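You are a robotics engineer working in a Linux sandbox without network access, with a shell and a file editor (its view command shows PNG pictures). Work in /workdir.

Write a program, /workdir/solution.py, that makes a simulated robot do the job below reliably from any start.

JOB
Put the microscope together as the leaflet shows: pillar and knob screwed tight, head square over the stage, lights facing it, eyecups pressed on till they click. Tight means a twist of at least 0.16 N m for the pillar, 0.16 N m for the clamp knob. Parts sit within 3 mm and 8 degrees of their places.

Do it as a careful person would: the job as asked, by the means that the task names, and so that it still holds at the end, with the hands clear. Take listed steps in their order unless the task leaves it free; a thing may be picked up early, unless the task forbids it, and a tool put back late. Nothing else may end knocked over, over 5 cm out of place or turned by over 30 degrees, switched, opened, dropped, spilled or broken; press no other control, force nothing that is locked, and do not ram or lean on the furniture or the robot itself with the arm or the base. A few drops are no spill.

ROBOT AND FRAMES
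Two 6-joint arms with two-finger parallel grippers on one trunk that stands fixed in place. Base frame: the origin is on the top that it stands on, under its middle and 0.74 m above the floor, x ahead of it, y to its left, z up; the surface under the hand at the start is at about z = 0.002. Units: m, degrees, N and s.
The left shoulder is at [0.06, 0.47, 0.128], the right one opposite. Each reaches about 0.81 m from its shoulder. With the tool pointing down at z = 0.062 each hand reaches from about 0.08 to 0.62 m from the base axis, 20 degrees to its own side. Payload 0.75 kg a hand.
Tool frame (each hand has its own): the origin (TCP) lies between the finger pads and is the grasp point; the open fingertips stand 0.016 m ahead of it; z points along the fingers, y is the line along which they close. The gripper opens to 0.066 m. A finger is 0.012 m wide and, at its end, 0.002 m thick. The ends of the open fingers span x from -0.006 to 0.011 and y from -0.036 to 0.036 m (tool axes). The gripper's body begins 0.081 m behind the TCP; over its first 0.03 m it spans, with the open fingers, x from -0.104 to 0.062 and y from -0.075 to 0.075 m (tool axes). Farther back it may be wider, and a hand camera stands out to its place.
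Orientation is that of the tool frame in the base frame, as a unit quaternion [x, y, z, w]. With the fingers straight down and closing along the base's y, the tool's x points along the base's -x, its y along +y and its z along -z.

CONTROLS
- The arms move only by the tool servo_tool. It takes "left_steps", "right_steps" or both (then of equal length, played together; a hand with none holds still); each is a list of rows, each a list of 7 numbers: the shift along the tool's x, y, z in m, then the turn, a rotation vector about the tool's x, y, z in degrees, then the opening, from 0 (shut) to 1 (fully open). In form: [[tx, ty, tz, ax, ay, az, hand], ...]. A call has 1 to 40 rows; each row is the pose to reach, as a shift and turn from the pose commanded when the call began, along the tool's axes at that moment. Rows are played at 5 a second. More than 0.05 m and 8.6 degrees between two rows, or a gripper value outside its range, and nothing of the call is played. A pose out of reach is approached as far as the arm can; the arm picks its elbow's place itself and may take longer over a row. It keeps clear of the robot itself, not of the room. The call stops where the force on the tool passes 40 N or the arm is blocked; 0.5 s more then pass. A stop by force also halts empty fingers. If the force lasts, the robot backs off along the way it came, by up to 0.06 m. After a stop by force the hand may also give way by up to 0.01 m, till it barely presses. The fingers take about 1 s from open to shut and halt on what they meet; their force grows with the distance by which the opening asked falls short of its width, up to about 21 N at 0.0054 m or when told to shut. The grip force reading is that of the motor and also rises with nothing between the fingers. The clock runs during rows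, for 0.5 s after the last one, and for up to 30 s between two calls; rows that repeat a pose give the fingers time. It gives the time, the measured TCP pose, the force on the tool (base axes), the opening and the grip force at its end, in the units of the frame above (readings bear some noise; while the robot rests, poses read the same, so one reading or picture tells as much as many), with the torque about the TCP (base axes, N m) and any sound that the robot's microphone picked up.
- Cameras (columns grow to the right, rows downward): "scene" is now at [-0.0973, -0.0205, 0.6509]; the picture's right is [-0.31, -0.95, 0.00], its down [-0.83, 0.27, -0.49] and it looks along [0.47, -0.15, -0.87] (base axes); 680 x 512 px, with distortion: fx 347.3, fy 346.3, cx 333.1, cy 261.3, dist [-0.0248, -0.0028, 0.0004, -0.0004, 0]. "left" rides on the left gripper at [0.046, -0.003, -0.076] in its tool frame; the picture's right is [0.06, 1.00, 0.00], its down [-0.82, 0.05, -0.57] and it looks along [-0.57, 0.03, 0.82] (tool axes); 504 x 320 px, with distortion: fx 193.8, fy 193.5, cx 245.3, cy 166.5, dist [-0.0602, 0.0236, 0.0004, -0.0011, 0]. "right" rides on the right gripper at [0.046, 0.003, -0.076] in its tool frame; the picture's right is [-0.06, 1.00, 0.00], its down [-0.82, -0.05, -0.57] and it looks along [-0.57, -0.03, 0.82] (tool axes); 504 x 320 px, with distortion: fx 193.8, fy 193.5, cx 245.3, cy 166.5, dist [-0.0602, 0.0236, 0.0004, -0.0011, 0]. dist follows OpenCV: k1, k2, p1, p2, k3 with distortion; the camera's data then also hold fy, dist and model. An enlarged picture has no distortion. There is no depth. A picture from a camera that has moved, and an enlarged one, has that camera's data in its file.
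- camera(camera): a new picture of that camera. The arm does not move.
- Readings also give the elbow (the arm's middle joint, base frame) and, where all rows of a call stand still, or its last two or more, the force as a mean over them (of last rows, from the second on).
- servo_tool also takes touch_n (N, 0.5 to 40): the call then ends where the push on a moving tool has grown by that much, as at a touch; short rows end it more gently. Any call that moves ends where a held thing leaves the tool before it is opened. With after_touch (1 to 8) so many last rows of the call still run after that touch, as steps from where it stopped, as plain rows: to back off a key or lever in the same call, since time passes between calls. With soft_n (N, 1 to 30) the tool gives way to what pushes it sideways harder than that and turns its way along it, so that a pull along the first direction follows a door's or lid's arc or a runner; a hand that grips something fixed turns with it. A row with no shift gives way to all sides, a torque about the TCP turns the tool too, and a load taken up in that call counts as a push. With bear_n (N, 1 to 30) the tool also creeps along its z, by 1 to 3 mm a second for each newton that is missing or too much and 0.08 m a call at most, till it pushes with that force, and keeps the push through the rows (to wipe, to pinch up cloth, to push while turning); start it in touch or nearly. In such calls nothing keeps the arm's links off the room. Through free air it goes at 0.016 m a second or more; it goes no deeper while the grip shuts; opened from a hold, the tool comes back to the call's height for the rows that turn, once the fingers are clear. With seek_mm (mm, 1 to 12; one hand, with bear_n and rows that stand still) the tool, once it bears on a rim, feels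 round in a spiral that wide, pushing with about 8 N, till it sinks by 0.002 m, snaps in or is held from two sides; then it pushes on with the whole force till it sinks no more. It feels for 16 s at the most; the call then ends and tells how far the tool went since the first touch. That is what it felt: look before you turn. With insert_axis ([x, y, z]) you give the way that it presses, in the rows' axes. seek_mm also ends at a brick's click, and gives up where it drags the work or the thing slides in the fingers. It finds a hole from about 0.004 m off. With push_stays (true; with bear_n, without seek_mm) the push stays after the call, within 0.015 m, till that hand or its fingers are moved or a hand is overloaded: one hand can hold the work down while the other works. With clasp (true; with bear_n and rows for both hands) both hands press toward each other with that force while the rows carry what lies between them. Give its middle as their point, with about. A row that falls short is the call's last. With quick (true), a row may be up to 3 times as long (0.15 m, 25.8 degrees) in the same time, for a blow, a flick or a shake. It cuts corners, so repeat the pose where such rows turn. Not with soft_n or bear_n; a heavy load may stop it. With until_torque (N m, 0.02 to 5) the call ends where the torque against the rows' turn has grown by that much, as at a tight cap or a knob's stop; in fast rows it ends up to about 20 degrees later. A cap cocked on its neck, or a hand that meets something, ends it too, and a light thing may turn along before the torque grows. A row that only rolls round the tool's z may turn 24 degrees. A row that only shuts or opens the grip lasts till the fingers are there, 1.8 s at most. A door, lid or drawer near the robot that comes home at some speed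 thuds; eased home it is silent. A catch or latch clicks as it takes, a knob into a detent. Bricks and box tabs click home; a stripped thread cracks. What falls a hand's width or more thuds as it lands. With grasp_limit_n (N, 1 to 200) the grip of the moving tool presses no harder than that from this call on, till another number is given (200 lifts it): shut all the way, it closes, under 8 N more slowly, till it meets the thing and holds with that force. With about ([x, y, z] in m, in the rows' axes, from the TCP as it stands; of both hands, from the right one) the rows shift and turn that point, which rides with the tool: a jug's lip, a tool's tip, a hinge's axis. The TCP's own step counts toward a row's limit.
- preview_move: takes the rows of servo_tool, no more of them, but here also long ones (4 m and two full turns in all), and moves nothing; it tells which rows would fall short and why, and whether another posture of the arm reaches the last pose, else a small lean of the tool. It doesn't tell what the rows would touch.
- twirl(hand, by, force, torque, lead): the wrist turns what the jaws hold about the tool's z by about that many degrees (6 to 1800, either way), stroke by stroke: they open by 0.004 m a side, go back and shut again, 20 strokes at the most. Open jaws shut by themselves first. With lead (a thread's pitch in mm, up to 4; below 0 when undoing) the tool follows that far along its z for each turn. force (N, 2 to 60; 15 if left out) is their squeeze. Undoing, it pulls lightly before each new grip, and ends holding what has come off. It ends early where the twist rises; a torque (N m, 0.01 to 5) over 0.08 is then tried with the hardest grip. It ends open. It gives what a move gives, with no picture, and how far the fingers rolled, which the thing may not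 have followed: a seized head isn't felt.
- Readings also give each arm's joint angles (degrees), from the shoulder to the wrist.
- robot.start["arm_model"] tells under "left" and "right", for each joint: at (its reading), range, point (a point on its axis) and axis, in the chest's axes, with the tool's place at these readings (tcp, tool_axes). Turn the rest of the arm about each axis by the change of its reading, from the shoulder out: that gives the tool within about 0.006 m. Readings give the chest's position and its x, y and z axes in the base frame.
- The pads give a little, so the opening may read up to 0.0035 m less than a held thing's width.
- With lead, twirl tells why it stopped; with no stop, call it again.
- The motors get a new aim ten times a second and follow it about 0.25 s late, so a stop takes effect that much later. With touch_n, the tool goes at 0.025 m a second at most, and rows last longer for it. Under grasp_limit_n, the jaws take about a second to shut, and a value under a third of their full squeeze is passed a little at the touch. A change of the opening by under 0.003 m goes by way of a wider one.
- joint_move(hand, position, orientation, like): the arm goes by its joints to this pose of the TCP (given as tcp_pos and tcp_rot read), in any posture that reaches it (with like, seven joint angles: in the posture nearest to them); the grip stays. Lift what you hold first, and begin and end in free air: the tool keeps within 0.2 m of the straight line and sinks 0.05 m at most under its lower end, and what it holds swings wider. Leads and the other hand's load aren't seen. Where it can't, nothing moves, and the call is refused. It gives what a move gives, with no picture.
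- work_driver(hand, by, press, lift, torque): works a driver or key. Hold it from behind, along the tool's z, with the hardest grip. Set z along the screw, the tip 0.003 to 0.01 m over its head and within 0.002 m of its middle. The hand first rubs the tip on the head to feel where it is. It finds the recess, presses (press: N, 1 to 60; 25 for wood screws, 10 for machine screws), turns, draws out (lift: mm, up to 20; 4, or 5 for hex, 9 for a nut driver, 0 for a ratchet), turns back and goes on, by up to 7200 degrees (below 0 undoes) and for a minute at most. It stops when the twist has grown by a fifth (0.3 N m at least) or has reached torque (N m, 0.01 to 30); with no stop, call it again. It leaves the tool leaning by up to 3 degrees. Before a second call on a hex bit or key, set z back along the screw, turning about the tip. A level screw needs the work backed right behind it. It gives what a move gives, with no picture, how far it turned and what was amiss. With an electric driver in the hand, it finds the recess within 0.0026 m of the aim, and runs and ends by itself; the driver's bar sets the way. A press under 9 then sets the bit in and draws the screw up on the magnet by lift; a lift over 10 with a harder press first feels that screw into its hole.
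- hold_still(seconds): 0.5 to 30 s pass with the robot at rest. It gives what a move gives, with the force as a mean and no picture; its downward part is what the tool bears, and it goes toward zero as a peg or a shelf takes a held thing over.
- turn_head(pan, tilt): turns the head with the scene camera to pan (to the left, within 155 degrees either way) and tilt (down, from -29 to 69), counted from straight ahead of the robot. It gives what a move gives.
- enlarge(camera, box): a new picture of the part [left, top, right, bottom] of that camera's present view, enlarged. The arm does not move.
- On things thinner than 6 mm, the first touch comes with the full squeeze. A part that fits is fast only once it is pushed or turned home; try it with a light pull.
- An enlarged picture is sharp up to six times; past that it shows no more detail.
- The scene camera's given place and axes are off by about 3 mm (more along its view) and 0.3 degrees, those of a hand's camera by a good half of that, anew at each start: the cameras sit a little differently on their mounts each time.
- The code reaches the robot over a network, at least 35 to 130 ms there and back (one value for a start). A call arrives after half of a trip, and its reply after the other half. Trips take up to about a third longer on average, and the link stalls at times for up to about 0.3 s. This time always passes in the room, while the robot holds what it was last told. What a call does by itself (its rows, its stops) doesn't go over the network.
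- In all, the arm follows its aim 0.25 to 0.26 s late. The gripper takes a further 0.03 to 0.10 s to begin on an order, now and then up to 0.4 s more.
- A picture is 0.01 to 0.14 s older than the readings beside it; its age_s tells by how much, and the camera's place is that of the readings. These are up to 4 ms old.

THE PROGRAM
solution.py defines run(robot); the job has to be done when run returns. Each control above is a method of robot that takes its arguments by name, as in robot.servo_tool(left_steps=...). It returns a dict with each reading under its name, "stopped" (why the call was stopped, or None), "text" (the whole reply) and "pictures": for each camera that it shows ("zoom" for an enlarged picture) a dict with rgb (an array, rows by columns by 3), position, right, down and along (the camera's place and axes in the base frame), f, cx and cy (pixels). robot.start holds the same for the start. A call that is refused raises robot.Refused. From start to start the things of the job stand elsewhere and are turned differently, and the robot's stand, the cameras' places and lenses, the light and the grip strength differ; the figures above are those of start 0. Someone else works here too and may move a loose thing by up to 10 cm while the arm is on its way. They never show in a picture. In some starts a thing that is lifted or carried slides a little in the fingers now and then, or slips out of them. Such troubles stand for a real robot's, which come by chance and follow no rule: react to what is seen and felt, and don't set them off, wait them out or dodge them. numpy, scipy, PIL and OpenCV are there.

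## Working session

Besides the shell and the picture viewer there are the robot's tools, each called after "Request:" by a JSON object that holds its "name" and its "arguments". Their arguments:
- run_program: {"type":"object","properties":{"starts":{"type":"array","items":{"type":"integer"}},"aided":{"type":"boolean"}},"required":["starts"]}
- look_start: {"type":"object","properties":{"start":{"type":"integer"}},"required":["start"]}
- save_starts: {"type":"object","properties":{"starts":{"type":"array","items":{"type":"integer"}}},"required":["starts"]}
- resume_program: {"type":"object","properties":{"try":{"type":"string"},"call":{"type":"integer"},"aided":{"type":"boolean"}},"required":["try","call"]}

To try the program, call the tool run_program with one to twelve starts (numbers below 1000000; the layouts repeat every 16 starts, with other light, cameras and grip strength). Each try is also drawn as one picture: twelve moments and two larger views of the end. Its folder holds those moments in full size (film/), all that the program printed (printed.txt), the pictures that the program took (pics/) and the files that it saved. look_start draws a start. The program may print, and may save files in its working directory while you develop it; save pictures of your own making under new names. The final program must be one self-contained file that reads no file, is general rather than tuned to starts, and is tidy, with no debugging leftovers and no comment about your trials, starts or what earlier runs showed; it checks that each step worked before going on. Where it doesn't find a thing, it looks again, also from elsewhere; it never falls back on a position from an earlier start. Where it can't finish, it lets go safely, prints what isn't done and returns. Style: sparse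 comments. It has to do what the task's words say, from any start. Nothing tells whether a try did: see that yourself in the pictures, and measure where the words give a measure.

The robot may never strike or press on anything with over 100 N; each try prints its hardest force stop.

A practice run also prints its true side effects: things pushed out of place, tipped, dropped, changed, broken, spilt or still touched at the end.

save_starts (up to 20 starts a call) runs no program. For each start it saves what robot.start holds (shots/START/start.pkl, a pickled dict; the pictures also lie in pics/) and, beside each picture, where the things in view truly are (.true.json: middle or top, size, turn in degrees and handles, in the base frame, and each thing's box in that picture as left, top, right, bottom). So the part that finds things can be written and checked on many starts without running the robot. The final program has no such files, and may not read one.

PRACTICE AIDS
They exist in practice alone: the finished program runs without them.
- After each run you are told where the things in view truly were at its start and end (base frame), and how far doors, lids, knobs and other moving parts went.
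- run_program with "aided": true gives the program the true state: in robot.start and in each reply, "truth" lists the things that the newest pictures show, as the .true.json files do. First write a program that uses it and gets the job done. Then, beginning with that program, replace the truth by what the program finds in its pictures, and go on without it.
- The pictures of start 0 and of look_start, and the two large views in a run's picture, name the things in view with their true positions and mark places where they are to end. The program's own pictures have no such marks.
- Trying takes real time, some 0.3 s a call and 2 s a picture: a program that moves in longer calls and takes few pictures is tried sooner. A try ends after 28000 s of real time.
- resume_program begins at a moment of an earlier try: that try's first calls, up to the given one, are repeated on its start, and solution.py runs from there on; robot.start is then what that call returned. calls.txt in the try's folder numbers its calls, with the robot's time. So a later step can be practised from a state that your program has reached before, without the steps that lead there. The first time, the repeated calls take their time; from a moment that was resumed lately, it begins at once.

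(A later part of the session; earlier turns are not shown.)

```bash
cd /workdir; ls; wc -l src/*.py solution.py; cat dev/build.sh dev/hook.py dev/lg.sh dev/sum.sh
```

```text
__pycache__
dev
pics
runs
shots
solution.py
src
start0
    98 src/a_geom.py
    40 src/b_kin.py
   162 src/c_mesh.py
    73 src/d_parts.py
   224 src/e_view.py
   189 src/f_scan.py
   229 src/g_arm.py
   295 src/h_plan.py
   296 src/i_bench.py
   214 src/j_hands.py
   372 src/k_job.py
  2330 solution.py
  4522 total
#!/bin/sh
cd /workdir && cat src/*.py "$@" > solution.py && python -m py_compile solution.py


# ---- development only
import pickle, os, time, glob, traceback
np.set_printoptions(precision=1, suppress=True, linewidth=200)
KIND={'microscope base':'base','gooseneck light':'light','stage plate':'plate','focus bracket':'bracket','microscope head':'head','eyepiece':'eyepiece','pillar':'pillar','clamp knob':'knob','eyecup':'eyecup'}
LOG = open('log.txt', 'w')
def log(*a): print(f'[{Spy.n} {Spy.t:.0f}s]', *a, file=LOG, flush=True)
class Spy:
    n = 0; t = 0; truth = []; views = []
    def __init__(self, robot): self.r = robot; self.start = robot.start; self.Refused = robot.Refused
    def __getattr__(self, name):
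        def call(**k):
            if Spy.n > 1400: raise RuntimeError('too many calls')
            try: r = getattr(self.r, name)(**k)
            except self.Refused as e:
                Spy.n += 1; log('REFUSED', name, e); raise
            Spy.n += 1; Spy.t = r.get('time_s', Spy.t)
            if r.get('truth') and k.get('camera') == 'scene':
                Spy.truth = r['truth']
            if name not in ('camera', 'enlarge', 'turn_head'):
                extra = {a: np.round(b, 2).tolist() if isinstance(b, list) else b for a, b in k.items() if not a.endswith('steps') and a not in ('grasp_limit_n', 'insert_axis')}
                s = 'left' if 'left_steps' in k or k.get('hand') == 'left' else 'right'
                keep = [l for l in r['text'].splitlines() if not l.startswith(('left_', 'right_', 'left joints', 'right joints', 'chest', 'head pan', 'truth', 'time_s'))]
                if extra or r.get('stopped') or keep:
                    log('    >', name, extra, 'F', r.get(s + '_mean force', r[s + '_force']), 'Tq', r[s + '_torque'], 'w', r[s + '_grip_width'], '|', ' / '.join(keep)[:400])
            return r
        return call
def draw(view, bodies, others=(), k=1):
    im = (np.clip(view.rgb * 0.85, 0, 1) ** 0.7 * 255).astype(np.uint8)
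    im = cv2.resize(im, None, fx=k, fy=k, interpolation=cv2.INTER_CUBIC)
    for b in bodies:
        o = Outline(view, b, list(bodies) + list(others), spacing=5, most=500)
        o.search(3)
        for p, t, fa in zip(o.at, o.match(1.2)[1], o.faint):
            cv2.circle(im, tuple(np.round(((p + .5) * k - .5) * 16).astype(int)), 12, ((0, 255, 255) if fa else (0, 255, 0)) if t > .25 else ((255, 0, 255) if fa else (255, 0, 0)), -1, cv2.LINE_AA, 4)
    return im
def strip(ims, name, h=320):
    ims = [cv2.resize(i, (i.shape[1] * h // i.shape[0], h), interpolation=cv2.INTER_AREA) for i in ims]
    cv2.imwrite(name, np.hstack(ims)[..., ::-1])
def pr(d): return f'{d[:3] * 1000} {np.degrees(d[3:])}'
def wrap_log(cls, name, after=None, before=None):
    f = getattr(cls, name)
    def g(self, *a, **k):
        t0 = time.process_time()
        if before: before(self, *a, **k)
        r = f(self, *a, **k)
        if after:
            cpu = time.process_time() - t0
            log(name, after(self, r, *a), f'cpu {cpu:.0f}' * (cpu > 3))
        return r
    setattr(cls, name, g)
wrap_log(Bench, 'sight', before=lambda s, arm, views, *a: setattr(Spy, 'views', views))
_look = Bench.look
def look(self, arm, subjects, *a, **k):
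    T0 = arm.T; L = {b: b.local for b in subjects}; q = None
    try:
        q = _look(self, arm, subjects, *a, **k)
        log('  look', arm.side[0], 'hand', pr(gap(T0, arm.T)), '|', ' | '.join(f'{b.kind} q={q[b]:.2f} {pr(gap(L[b], b.local))}' for b in subjects))
        return q
    finally:
        strip([draw(v, self.parts + arm.fingers, self.robot_bodies()) for v in Spy.views], f'look{Spy.n:04d}{"x" * (q is None)}.jpg')
Bench.look = look
_map_of = map_of
def map_of(*a):
    Spy.top = _map_of(*a); return Spy.top
def show_map(s, r, *a):
    strip([draw(Spy.top, s.parts, s.robot_bodies())], f'map{Spy.n:04d}.jpg', 800)
    return 'missing ' + str([p.kind for p in s.missing])
def mv(m): return f'{m.arm.side} lean {m.grasp.lean} depth {m.grasp.depth} open {m.grasp.opening*1000:.0f} ' + (f'q {m.arm.joints(m.start @ m.grasp.tool)}' if m.start is not None else '') + (f' -> {m.arm.joints(m.end @ m.grasp.tool)} end {m.end[:3,3]*1000}' if m.end is not None else '') if m.arm else 'none'
def truth(bench, parts):
    if not Spy.truth: return
    bench.robot.camera(camera='scene')
    for p in parts:
        ts = [t for t in Spy.truth if KIND.get(t['name']) == p.kind]
        if ts:
            t = min(ts, key=lambda t: norm(vec(*t['centre']) - p.middle))
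            log('      truth', p.kind, 'est-true', (p.middle - t['centre']) * 1000, 'true', t['centre'], 'yaw', t.get('yaw'), f'(est {heading(p.T[:3,0]):.1f})', 'tilt', t.get('tilt'), f'(est {angle(p.T[:3,2],EZ):.1f})', t.get('foot_top_z'))
for n in 'survey', 'review', 'search': wrap_log(Bench, n, show_map)
wrap_log(Bench, 'calibrate', lambda s, r, arm: f'{arm.side} {arm.error[:6]} {arm.error[6:9]*1000} eye {arm.eye.local[:3,3]*1000}')
wrap_log(Bench, 'inspect', lambda s, r, p: truth(s, [p]))
wrap_log(Handler, 'plan', lambda s, r, part, *a: f'{part.kind} at {part.middle*1000} cost {r[0]:.2f} direct {r[2]} ' + mv(r[1]))
wrap_log(Handler, 'aside', lambda s, r, part, *a: f'{part.kind} at {part.middle*1000} ' + mv(r))
wrap_log(Handler, 'pick', lambda s, r, part, m: f'{part.kind} width {m.arm.width*1000:.1f} of {m.grasp.width*1000:.1f}')
wrap_log(Handler, 'lower', lambda s, r, *a: f'{r*1000:.1f}', before=lambda s, arm, *a, **k: (log('  before lower: in hand', arm.held.local[:3,3]*1000, np.degrees(np.arcsin(arm.held.local[:2,2]))), truth(s, [arm.held, s.base])))
wrap_log(Handler, 'set_down', lambda s, r, arm, T: truth(s, [s.latest]))
wrap_log(Job, 'catches', lambda s, r, *a: r)
wrap_log(Job, 'click', lambda s, r, *a: r)
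wrap_log(Job, 'screw', lambda s, r, *a: r)
wrap_log(Job, 'fasten', lambda s, r, arm, seat: (truth(s, [seat.part, s.base]), seat.kind, seat.miss(seat.part)[0] * 1000, np.round(seat.miss(seat.part)[1:], 1), [(t.kind, t.miss(t.part, True)[0] * 1000, round(t.miss(t.part, True)[2], 1)) for t in s.seats if t.part and t.kind in ('head', 'bracket')])[1:])
wrap_log(Job, 'recover', before=lambda s, e: log('RECOVER', repr(e), '\n' + ''.join(traceback.format_tb(e.__traceback__)[-3:])))
wrap_log(Job, 'fill', before=lambda s, seats: (log('==== STEP', seats[0].kind), save(s, 'step_' + seats[0].kind)))
wrap_log(Job, 'refasten', before=lambda s, seat: (log('==== REFASTEN', seat.kind), save(s, 'refasten_' + seat.kind)))
wrap_log(Job, 'tighten', lambda s, r, arm, seat: (r, seat.turned, np.round(arm.drags, 2).tolist(), yaws(s)), before=lambda s, arm, seat: log('tighten from', seat.turned, yaws(s)))
wrap_log(Job, 'square', lambda s, r, arm, seat: (s.head.miss(s.head.part, True)[0] * 1000, s.head.miss(s.head.part, True)[2]))
wrap_log(Arm, 'twist', lambda s, r, d: f'{d} q5 {s.q[5]:.1f} -> {r:.2f}')
def yaws(b):
    if not Spy.truth: return ''
    b.robot.camera(camera='scene')
    return {t['name'].split()[-1]: t['yaw'] for t in Spy.truth if t['name'] in ('clamp knob', 'focus bracket', 'pillar', 'microscope base')}
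wrap_log(Handler, 'find_in_hand', lambda s, r, arm: f'{arm.held.local[:3,3]*1000} {np.degrees(np.arcsin(arm.held.local[:2,2]))}')
wrap_log(Arm, 'roll', lambda s, r, *a: f'{r} q5 {s.q[5]:.0f} T {s.T[:3,3]*1000} tq {s.torque[2]} F {s.force} w {s.width*1000:.1f}')
_find_side = find_side
def find_side(light, *a):
    T = light.T; _find_side(light, *a); turn = heading((inv(T) @ light.T)[:3, 0])
    if abs(turn) > 15: log('  find_side turned', round(turn), 'up', light.T[2, :3], 'lowest', round(lowest(light) * 1000, 1))
Misjudged.__init__ = lambda s: log('MISJUDGED')
_glide = Arm.glide
def glide(self, T, *a, **k):
    d0 = gap(self.T, T); _glide(self, T, *a, **k); log('      glide', pr(d0), '->', pr(gap(self.T, T)), 'F', self.force)
Arm.glide = glide
ALL_MESHES = dict(MESHES, palm=PALM, f0=FINGERS[0], f1=FINGERS[1], link=LINK)
def save(bench, name):
    class P(pickle.Pickler):
        def persistent_id(self, o):
            if isinstance(o, Spy): return ('robot',)
            if isinstance(o, Mesh): return ('mesh', [k for k, m in ALL_MESHES.items() if m is o][0])
            if isinstance(o, type) and o.__name__ in globals() and globals()[o.__name__] is o and o.__module__ == Bench.__module__: return ('cls', o.__name__)
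    with open(f'{name}_{Spy.n}.pkl', 'wb') as f: P(f).dump(bench)
def load(robot, path):
    class U(pickle.Unpickler):
        def persistent_load(self, p): return robot if p[0] == 'robot' else ALL_MESHES[p[1]] if p[0] == 'mesh' else globals()[p[1]]
    path = glob.glob('/workdir/runs/' + path)[0]
    b = U(open(path, 'rb')).load(); Spy.n = int(path.split('_')[-1][:-4])
    r = robot.hold_still(seconds=0.5)
    for arm in b.arms.values(): old = arm.q; arm.read(r); arm.aim = arm.aim + arm.q - old
    return b
RESUME = None
_run = run
def run(robot):
    robot = Spy(robot)
    try:
        if RESUME:
            job = load(robot, RESUME); job.assemble(); job.leave()
        else: _run(robot)
    except Exception:
        log(traceback.format_exc()); raise
    log('END')
#!/bin/sh
# lg.sh RUN lo hi [extra grep -v pattern]
awk -F'[][ ]' -v lo=$2 -v hi=$3 '/^\[[0-9]+ [0-9]+s\]/{on=($2>=lo && $2<=hi)} on' /workdir/runs/$1/log.txt | grep -v "${4:-glide\|viewgap\|truth base\|twist\|roll\|until_torque\|hold_still}" | grep -v "^  File\|^    [a-z^~]\|^ *$" | cut -c1-${W:-240}
#!/bin/sh
# short account of each try of a batch
for d in /workdir/runs/$1_start*; do echo "== $d"; grep -E "aside|direct False|RECOVER|MISJ|find_side|find_in|REFASTEN|search|Traceback|square" $d/log.txt | grep -v "^ " | sed 's/q \[.*end/end/' | cut -c1-${W:-150} | head -${N:-25}; done
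```

```bash
cd /workdir; cat src/a_geom.py src/b_kin.py src/d_parts.py src/g_arm.py
```

```text
import itertools
from copy import copy
from functools import cached_property

import cv2
import numpy as np
from scipy.spatial import cKDTree
from scipy.spatial.transform import Rotation

MM = 0.001
EX, EY, EZ = np.eye(3)


def vec(*a):
    return np.array(a, float)


def unit(v):
    return v / (np.linalg.norm(v, axis=-1, keepdims=True) + 1e-12)


def norm(v):
    return float(np.linalg.norm(v))


def rot(axis, degrees=None):
    v = np.asarray(axis, float)
    return cv2.Rodrigues(v if degrees is None else unit(v) * np.radians(degrees))[0]


def rotvec(R):
    return Rotation.from_matrix(R[:3, :3]).as_rotvec()


def pose(R=None, p=None):
    T = np.eye(4)
    if R is not None:
        T[:3, :3] = R[:3, :3]
    if p is not None:
        T[:3, 3] = p
    return T


def shift(*p):
    return pose(p=np.ravel(p))


def inv(T):
    return pose(T[:3, :3].T, -T[:3, :3].T @ T[:3, 3])


def apply(T, points):
    return points @ T[:3, :3].T + T[:3, 3]


def gap(A, B):
    """Shift and turn (rotation vector) that take pose A to pose B, in the base's axes."""
    return np.r_[B[:3, 3] - A[:3, 3], rotvec(B[:3, :3] @ A[:3, :3].T)]


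def moved(T, d):
    return pose(rot(d[3:]) @ T[:3, :3], T[:3, 3] + d[:3])


def turned(T, axis, degrees, about=None):
    about = T[:3, 3] if about is None else about
    R = rot(axis, degrees)
    return pose(R, about - R @ about) @ T


def angle(a, b):
    return float(np.degrees(np.arccos(np.clip(unit(a) @ unit(b), -1, 1))))


def swing(a, b):
    """The least rotation that takes direction a to direction b."""
    axis = np.cross(a, b)
    if norm(axis) < 1e-9:
        axis = np.cross(a, EX if abs(unit(a)[0]) < 0.9 else EY)
    return rot(axis, angle(a, b))


def heading(v):
    return float(np.degrees(np.arctan2(v[1], v[0])))


def level(degrees):
    return vec(np.cos(np.radians(degrees)), np.sin(np.radians(degrees)), 0)


def wrap(degrees):
    return (degrees + 180) % 360 - 180


def tool_axes(along, closing):
    z = unit(along)
    y = unit(closing - z * (closing @ z))
    return np.column_stack([np.cross(y, z), y, z])


SHOULDER = {'left': vec(0.06, 0.47, 0.128), 'right': vec(0.06, -0.47, 0.128)}
UPPER_ARM, FOREARM, HAND = vec(0.06, 0, 0.3), 0.3, 0.2
LIMITS = np.array([[-175, 175], [-104, 70], [2, 178], [-175, 175], [-105, 126], [-175, 175]], float)
MIRROR = {'left': vec(-1, 1, 1, -1, 1, -1), 'right': np.ones(6)}
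FLANGE = np.column_stack([-EZ, EY, EX])


def chain(side, q):
    """The tool's pose, and each joint's place and axis, at joint angles q."""
    R0 = rot(EZ, q[0])
    R2 = R0 @ rot(EY, q[1] + q[2] - 90)
    R4 = R2 @ rot(EX, q[3]) @ rot(EY, q[4])
    shoulder = SHOULDER[side]
    elbow = shoulder + R0 @ rot(EY, q[1]) @ UPPER_ARM
    wrist = elbow + FOREARM * R2[:, 0]
    tool = pose(R4 @ rot(EX, q[5]) @ FLANGE, wrist + HAND * R4[:, 0])
    places = np.array([shoulder, shoulder, elbow, wrist, wrist, wrist])
    return tool, places, np.array([EZ, R0[:, 1], R0[:, 1], R2[:, 0], R4[:, 1], R4[:, 0]])


def jacobian(side, q):
    T, places, axes = chain(side, q)
    return np.radians(np.vstack([np.cross(axes, T[:3, 3] - places).T, axes.T]))


def joints_for(side, R, p):
    """Joint angles for tool poses (elbow up, wrist bent down); NaN where they are too far."""
    x, y, z = np.moveaxis(p - HAND * R[..., 2] - SHOULDER[side], -1, 0)
    upper, d, lean = norm(UPPER_ARM), np.sqrt(x * x + y * y + z * z), np.arctan2(UPPER_ARM[0], UPPER_ARM[2])
    d = np.where((d > 0.1) & (d < upper + FOREARM - 0.002), d, np.nan)
    q0 = np.arctan2(y, x)
    q1 = np.arctan2(np.hypot(x, y), z) - np.arccos((upper ** 2 + d ** 2 - FOREARM ** 2) / (2 * upper * d)) - lean
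    q2 = np.arccos((d ** 2 - upper ** 2 - FOREARM ** 2) / (2 * upper * FOREARM)) + lean
    along = np.stack([np.cos(q0) * np.sin(q1 + q2), np.sin(q0) * np.sin(q1 + q2), np.cos(q1 + q2)], -1)
    across = np.stack([-np.sin(q0), np.cos(q0), 0 * q0], -1)
    M = np.stack([along, across, np.cross(along, across)], -2) @ R @ FLANGE.T
    return np.degrees(np.stack([q0, q1, q2, np.arctan2(M[..., 1, 0], -M[..., 2, 0]), np.arccos(np.clip(M[..., 0, 0], -1, 1)),
                                np.arctan2(M[..., 0, 1], M[..., 0, 2])], -1))


# ---------------------------------------------------------------- the parts (sizes in mm)

STAGE, STUD, SOCKET, TUBE = -35.1, 61.9, 54.1, 31.0
NECK = [(0, 0, 36.8), (0, 0, 54.2), (3.9, 0, 62.3), (10, 0, 64.6)]


def socket(x, y, foot, top, colour):
    walls = [piece([(r, z)], colour, shift(x, y, 0), (half - r,) * 2, 12)[0]
             for r, half, z in ((5.5, 9.9, foot), (5.5, 9.9, top), (0.8, 6.7, top), (0.1, 5.2, top - 1.5), (0.1, 5.2, foot))]
    return np.concatenate(walls), [colour] * 4


MESHES = {
    'base': Mesh(
        piece([(0, 0), (21.6, 0), (21.6, 17), (0, 17)], WHITE, half=(48.4, 71.4), sides=16),
        piece([(36, 17), (36, 21), (32, 21), (30.5, 19.5), (30.5, 18.5), (0, 18.5)], [WHITE] * 4 + [BLACK], shift(0, STAGE, 0)),
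        piece([(20.2, 17), (20.2, 20), (4.6, 20), (4.6, 30), (0, 30)], [WHITE, WHITE, STEEL, STEEL], shift(0, STUD, 0), sides=24),
        *[socket(x, STAGE, 17, 28.4, BLACK) for x in (-SOCKET, SOCKET)]),
    'plate': Mesh(piece([(0, 0), (29.8, 0), (29.8, 8), (0, 8)], BLUE, sides=48)),
    'light': Mesh(
        block((-4.75, -4.75, 0), (4.75, 4.75, 10), STEEL),
        piece([(0, 10), (7.8, 10), (7.8, 33.9), (5, 36.8), (0, 36.8)], BLACK, sides=24),
        *[rod(a, b, 2.8, STEEL) for a, b in zip(NECK, NECK[1:])],
        piece([(0, 0), (4.4, 0), (6.9, 4.1), (6.9, 14.8), (5, 14.8), (0, 14.8)], [BLACK] * 4 + [STEEL],
              pose(rot(EY, 128), (9.2, 0, 64.8)), sides=24)),
    'pillar': Mesh(piece([(0, 0), (15, 0), (15, 95), (10, 95), (10, 138), (3.6, 138), (3.6, 148), (0, 148)], STEEL)),
    'bracket': Mesh(
        piece([(10.2, 0), (17, 0), (17, 44.5), (10.2, 44.5), (10.2, 0)], WHITE, shift(0, STUD - STAGE, 0)),
        piece([(25.3, 13.5), (31, 13.5), (31, 30), (25.3, 30), (25.3, 13.5)], WHITE),
        block((-15.8, 28.4, 1), (15.8, 82.5, 43.4), WHITE),
        *[rod((s * 15.9, 47.3, 23.6), (s * 28.5, 47.3, 23.6), 13.8, BLACK, 24) for s in (-1, 1)]),
    'knob': Mesh(piece([(0, 0), (9.9, 0), (9.9, 12.1), (16.6, 12.1), (16.6, 21.2), (14.9, 23), (0, 23)], BLACK)),
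    'head': Mesh(
        piece([(0, 0), (24.3, 0), (24.3, 10.5), (24.3, 15), (24.3, 42.3)], [BLACK, BLACK, WOOD, BLACK]),
        piece([(0, 42.3), (16, 42.3), (16, 74.6), (11, 79.7), (0, 79.7)], WHITE, half=(32, 11.5), sides=16),
        *[piece([(14.9, 79.7), (14.9, 103), (12.6, 103), (11.6, 101), (11.6, 81), (0, 81)], BLACK, shift(x, 0, 0))
          for x in (-TUBE, TUBE)]),
    'eyepiece': Mesh(piece([(0, 0), (11.35, 0), (11.35, 18.8), (14.7, 18.8), (14.7, 32.8), (12.9, 32.8), (12.9, 37.3),
                            (11.8, 39.2), (8, 39.2), (0, 39.2)], [STEEL] * 2 + [BLACK] * 6 + [BLUE])),
    'eyecup': Mesh(piece([(13.8, 0), (16.5, 0), (16.5, 5), (19, 18.8), (15.5, 18.8), (13.8, 5), (13.8, 0)],
                         [GREY, BLACK, BLACK, GREY, GREY, GREY])),
    'rack': Mesh(
        piece([(0, 0), (3, 0), (3, 10), (0, 10)], WOOD, half=(25, 82), sides=8),
        *[socket(0, y, 10, 22, WOOD) for y in (-61, 0)], rod((0, 61, 10), (0, 61, 20), 5, WOOD)),
}
COUNT = {'base': 1, 'head': 1, 'bracket': 1, 'rack': 1, 'pillar': 1, 'plate': 1, 'eyepiece': 2, 'eyecup': 2, 'knob': 1, 'light': 2}
ROUND = ('plate', 'pillar', 'knob', 'eyepiece', 'eyecup')
FLAT = ('rack', 'plate')

# The directions in a part that can point up when it rests: the usual ones, and those after a fall.
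USUAL = {kind: [EZ] for kind in COUNT} | {
    'pillar': [EZ, vec(1, 0, 0)],
    'light': [vec(-0.96, 0, 0.28)] + [vec(x, s * y, z) for x, y, z in ((-0.07, 1, 0.02), (-0.7, 0.7, 0.1), (0.6, 0.8, 0)) for s in (-1, 1)]}
FALLEN = {
    'eyepiece': [vec(1, 0, -0.17), vec(1, 0, 0), -EZ], 'eyecup': [vec(1, 0, -0.13), -EZ], 'knob': [vec(1, 0, -0.5), EX, -EZ],
    'head': [EY, -EY, -EZ], 'bracket': [-EZ, vec(1, 0.15, 0), vec(-1, 0.15, 0)]}

FINGER = [(-81, -25, 22, 5.7, 21.5), (-61, -25, 23, 5.7, 21.5), (-54, -26, 29, 5, 21), (-47, -24, 27, 4.4, 19),
          (-41, -22, 20.5, 3.8, 17), (16.3, -2.5, 7.7, 0, 2.6)]
FINGERS = [Mesh(loft(FINGER, ROBOT)), Mesh(loft([(z, x0, x1, -y1, -y0) for z, x0, x1, y0, y1 in FINGER], ROBOT))]
PALM = Mesh(block((-32, -75, -111), (32, 75, -81), ROBOT), block((30, -16, -111), (62, 16, -64), ROBOT),
            block((-104, -30, -155), (-30, 30, -88), ROBOT), block((-45, -45, -240), (45, 45, -111), ROBOT))
MAST = Mesh(piece([(47, 0), (47, 45), (38, 50), (27, 75), (27, 110), (0, 110)], ROBOT), rod((0, 0, 100), (-150, 0, 500), 15, ROBOT))
FOOT = Mesh(piece([(105, 0), (105, 25), (68, 25), (68, 170), (0, 170)], ROBOT))
LINK = Mesh(rod((0, 0, -50), (0, 0, 350), 60, ROBOT))


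def resting(kind, up, yaw=0.0, at=(0, 0), floor=0.001):
    """The pose of a part that lies on the floor with its middle over a point."""
    mesh, R = MESHES[kind], rot(EZ, yaw) @ swing(up, EZ)
    return pose(R, np.r_[at[:2] - (R @ mesh.middle)[:2], floor - (mesh.points @ R[2]).min()])


# ---------------------------------------------------------------- the arms

WIDEST = 0.066
PLAY = vec(0.32, 0.46, 0.53, 0.21, 0.11, 0.33)  # degrees by which friction keeps each joint behind its aim
STIFFNESS = 2000  # N for each m by which the aim lies too deep
SAG = vec(0, -0.65, -0.55, 0.1, 0, 0)


class Trouble(Exception):
    pass


def fell_short(reply):
    return 'out of reach' in reply['text']


def zoom_box(view, points, border):
    at = view.project(points)
    low, high = np.maximum(at.min(0) - border, 0), np.minimum(at.max(0) + border, view.size)
    return [int(v) for v in np.r_[low, high]] if np.all(high - low > 12) else None


class Eye(Body):
    """One of the robot's cameras, on the head or on an arm."""

    def __init__(self, robot, name, picture, hand=None):
        super().__init__(parent=hand)
        self.robot, self.name = robot, name
        self.T, self.white = camera_pose(picture), white_of(picture)
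        self.lens = view_of(picture, self, self.white)

    def view(self, balance=False):
        picture = self.robot.camera(camera=self.name)['pictures'][self.name]
        if balance:
            self.white = white_of(picture)
        return view_of(picture, self, self.white)

    def zoom(self, points, border=8):
        """A list with an enlarged view of the points, or with none if they are out of sight."""
        box = zoom_box(self.lens, points, border)
        return [view_of(self.robot.enlarge(camera=self.name, box=box)['pictures']['zoom'], self, self.white)] if box else []

    def tiles(self, box, across, down):
        us, vs = np.linspace(box[0], box[2], across + 1), np.linspace(box[1], box[3], down + 1)
        pairs = [np.array([[us[i], vs[j]], [us[i + 1], vs[j + 1]]]) for i in range(across) for j in range(down)]
        return [view for pair in pairs for view in self.zoom(self.lens.eye + self.lens.rays(pair), 3)]


class Arm:
    """An arm, with a running estimate of how its true joints and hand differ from their readings."""

    def __init__(self, robot, side):
        self.robot, self.side = robot, side
        self.hand = Body(PALM)
        self.fingers = [Body(mesh, parent=self.hand) for mesh in FINGERS]
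        self.error = np.zeros(12)
        self.spread = np.diag(np.r_[1.2, 1.2, 1.5, 2.2, 2.5, 2.5, [3 * MM] * 3, [0.006] * 3] ** 2)
        self.q, self.held, self.grasp, self.opening = None, None, None, WIDEST
        self.calibrated, self.clicked, self.drags = False, False, []
        self.read(robot.start)
        self.aim, self.play = self.q, PLAY
        self.eye = Eye(robot, side, robot.start['pictures'][side], self.hand)

    @property
    def T(self):
        return self.hand.T

    def true(self, q):
        return moved(chain(self.side, q + self.error[:6])[0], self.error[6:])

    def reach(self, poses, margin=1.0):
        """The readings at which the hand truly has these poses; NaN where it can't."""
        q = joints_for(self.side, rot(-self.error[9:]) @ poses[..., :3, :3], poses[..., :3, 3] - self.error[6:9]) - self.error[:6]
        good = np.all((q > LIMITS[:, 0] + margin) & (q < LIMITS[:, 1] - margin), -1) & (q[..., 4] > 8)
        return np.where(good[..., None], q, np.nan)

    def joints(self, T, margin=1.0):
        q = self.reach(T, margin)
        return None if np.isnan(q).any() else q

    def near(self, T):
        q = self.joints(T, -5)
        if q is None:
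            raise Trouble(f'the {self.side} arm does not reach')
        return q

    def note(self, T, q):
        """Takes up a reading of the tool's pose, with joint angles that are near it."""
        weight = np.repeat([1 / (0.1 * MM), 1 / 0.001], 3)
        J = weight[:, None] * jacobian(self.side, q)
        q = q + np.linalg.solve(J.T @ J + np.eye(6) / 0.3 ** 2, J.T @ (weight * gap(chain(self.side, q)[0], T)))
        if self.q is not None:
            travel = np.abs(q - self.q)
            self.spread += np.diag(np.r_[0.03 ** 2 * (travel + travel.mean()), np.repeat([0.1 * MM, 0.0002], 3) ** 2 * (travel.sum() + 10)])
        self.q, self.hand.T = q, self.true(q)

    def read(self, reply):
        value = lambda name: reply[f'{self.side}_{name}']
        self.note(pose(Rotation.from_quat(value('tcp_rot')).as_matrix(), value('tcp_pos')),
                  np.delete(value('joint angles'), 2) * MIRROR[self.side])
        self.width, self.force, self.torque = value('grip_width'), vec(*value('force')), vec(*value('torque'))
        for finger, sign in zip(self.fingers, (1, -1)):
            finger.local = shift(0, sign * self.width / 2, 0)
        return reply

    def slopes(self):
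        return np.hstack([jacobian(self.side, self.q + self.error[:6]), np.eye(6)])

    def doubt(self):
        A = self.slopes()
        return np.linalg.inv(A @ self.spread @ A.T)

    def learn(self, covariance):
        """Takes up the hand's pose as the pictures have just shown it."""
        A, seen = self.slopes(), self.T
        before = A @ self.spread @ A.T
        gain = self.spread @ A.T @ np.linalg.inv(before)
        self.error += gain @ gap(self.true(self.q), seen)
        self.error[6:] += gap(self.true(self.q), seen)
        self.spread += gain @ (covariance + np.linalg.inv(doubt(0.4, 0.12)) - before) @ gain.T

    def links(self):
        """Bodies that enclose the upper arm and the forearm."""
        places = chain(self.side, self.q)[1]
        return [Body(LINK, pose(swing(EZ, b - a), a)) for a, b in zip(places[1:3], places[2:4])]

    def servo(self, rows, **options):
        reply = self.read(self.robot.servo_tool(**{self.side + '_steps': [[float(v) for v in row] for row in rows]}, **options))
        self.clicked |= any(f'heard: {sound}' in reply['text'] for sound in ('snap', 'click'))
        if 'commanded pose is now the measured' in reply['text']:
            self.aim = self.q - SAG
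        elif fell_short(reply):
            self.aim = self.q
        return reply

    def stay(self, rows=1, **options):
        return self.servo([[0] * 6 + [self.opening / WIDEST]] * rows, **options)

    def grip(self, opening, newtons=200):
        self.opening = min(opening, WIDEST)
        self.stay(2, grasp_limit_n=newtons)

    def press(self, newtons, rows=5, **options):
        """Pushes straight down."""
        now, lower = (chain(self.side, q)[0] for q in (self.q, self.near(raised(self.T, -0.01))))
        axis = now[:3, :3].T @ unit(lower[:3, 3] - now[:3, 3])
        reply = self.stay(rows, bear_n=newtons, insert_axis=[float(v) for v in axis], **options)
        sunk = self.near(raised(self.T, -newtons / STIFFNESS))
        if not reply['stopped']:
            self.aim = sunk + np.clip(8 * (sunk - self.q), -self.play, self.play)

    def relax(self):
        """Takes the aim back to where the arm stands, so that it presses on nothing."""
        step = inv(chain(self.side, self.aim + SAG)[0]) @ chain(self.side, self.q + SAG)[0]
        self.aim = self.q
        self.servo([np.r_[step[:3, 3], np.degrees(rotvec(step)), self.opening / WIDEST] * np.r_[[s] * 6, 1] for s in (0.5, 1)])

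    def roll(self, to, stride=23, **options):
        """Turns the last joint to that angle; tells whether something stopped it."""
        steps = np.linspace(0, to - self.aim[5], int(abs(to - self.aim[5]) / stride) + 2)[1:]
        stopped = self.servo([[0, 0, 0, 0, 0, a, self.opening / WIDEST] for a in steps], **options)['stopped']
        self.aim = np.r_[self.aim[:5], self.q[5]]
        return bool(stopped)

    def twist(self, degrees):
        """Turns a little further, and gives the twist on the held part, without the wrist's own drag."""
        self.servo([[0, 0, 0, 0, 0, degrees, self.opening / WIDEST]])
        self.aim = self.aim + np.r_[0, 0, 0, 0, 0, degrees]
        return self.torque[2] - np.clip(np.median(self.drags or [0.1]), 0.04, 0.2)

    def follow(self, path, touching=False):
        """Plays joint angles, a row each, aiming ahead of the joints' friction."""
        while len(path):
            part, path = path[:20], path[20:]
            start, before, rows, play = self.q, self.q, [], self.play
            lead = old_lead = np.clip(self.aim - self.q, -play, play)
            origin = inv(chain(self.side, self.aim + SAG)[0])
            for q in part:
                lead = np.clip(lead + 8 * (q - before), -play, play)
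                step, before, self.aim = origin @ chain(self.side, q + lead + SAG)[0], q, q + lead
                rows.append(np.r_[step[:3, 3], np.degrees(rotvec(step)), self.opening / WIDEST])
            reply = self.servo(rows)
            if reply['stopped']:
                raise Trouble(f'the {self.side} arm was stopped: {reply["stopped"]}')
            if fell_short(reply):
                if norm(gap(self.T, self.true(before))[:3]) > 0.008:
                    raise Trouble(f'the {self.side} arm falls short')
            elif not touching:
                if np.abs(before - start).max() < 2:
                    beyond = np.clip((self.q - before) * np.sign(lead), -0.2, 0.2) * (np.abs(lead - old_lead) > 1.5 * play)
                    self.play = np.clip(play - 0.2 * beyond, 0.4 * PLAY, 1.4 * PLAY)
                driven = (np.abs(self.q - start) > 0.25) & (np.abs(lead) == play)
                self.aim = self.q + np.where(driven, np.sign(lead) * self.play, np.clip(self.aim - self.q, -self.play, self.play))

    def paced(self, stations, stride):
        """Rows through the joint angles of the stations, with a gentle start and end."""
        fine = np.concatenate([np.linspace(a, b, int(np.abs(b - a).max() / 4) + 2) for a, b in zip(stations, stations[1:])])
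        poses = [chain(self.side, q)[0] for q in fine]
        steps = np.array([gap(a, b) for a, b in zip(poses, poses[1:])])
        cost = np.maximum(np.linalg.norm(steps[:, :3], axis=1) / stride, np.degrees(np.linalg.norm(steps[:, 3:], axis=1)) / 6.5)
        way = np.r_[0, np.cumsum(cost + 1e-9)]
        speeds = np.r_[0.5, np.ones(int(way[-1])), 0.5] if way[-1] > 0.2 else np.ones(1)
        marks = np.cumsum(speeds) / speeds.sum() * way[-1]
        return np.column_stack([np.interp(marks, way, column) for column in fine.T])

    def line(self, A, B, margin=1.0):
        """Joint angles along the straight line between two poses, or None."""
        d = gap(A, B)
        stations = [self.joints(moved(A, d * s), margin) for s in np.linspace(0, 1, int(norm(d[:3]) / 0.015) + 2)]
        if any(q is None for q in stations) or np.abs(np.diff(stations, axis=0)).max() > 45:
            return None
        return stations

    def glide(self, T, stride=0.015, touching=False):
        stations = self.line(self.T, T, -5)
        if stations is None:
            raise Trouble(f'the {self.side} arm has no straight way')
        self.follow(self.paced([self.q] + stations[1:], stride), touching)

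    def settle(self, T, mm=0.8, point=np.zeros(3)):
        """Brings a point that rides on the hand to its place."""
        for tries in range(6):
            miss = apply(T, point) - apply(self.T, point)
            slack = mm * (1 + 0.1 * tries)
            if norm(miss * (1, 1, 0.6)) < slack * MM and np.degrees(norm(gap(self.T, T)[3:])) < max(slack, 0.8):
                break
            self.glide(T)
```

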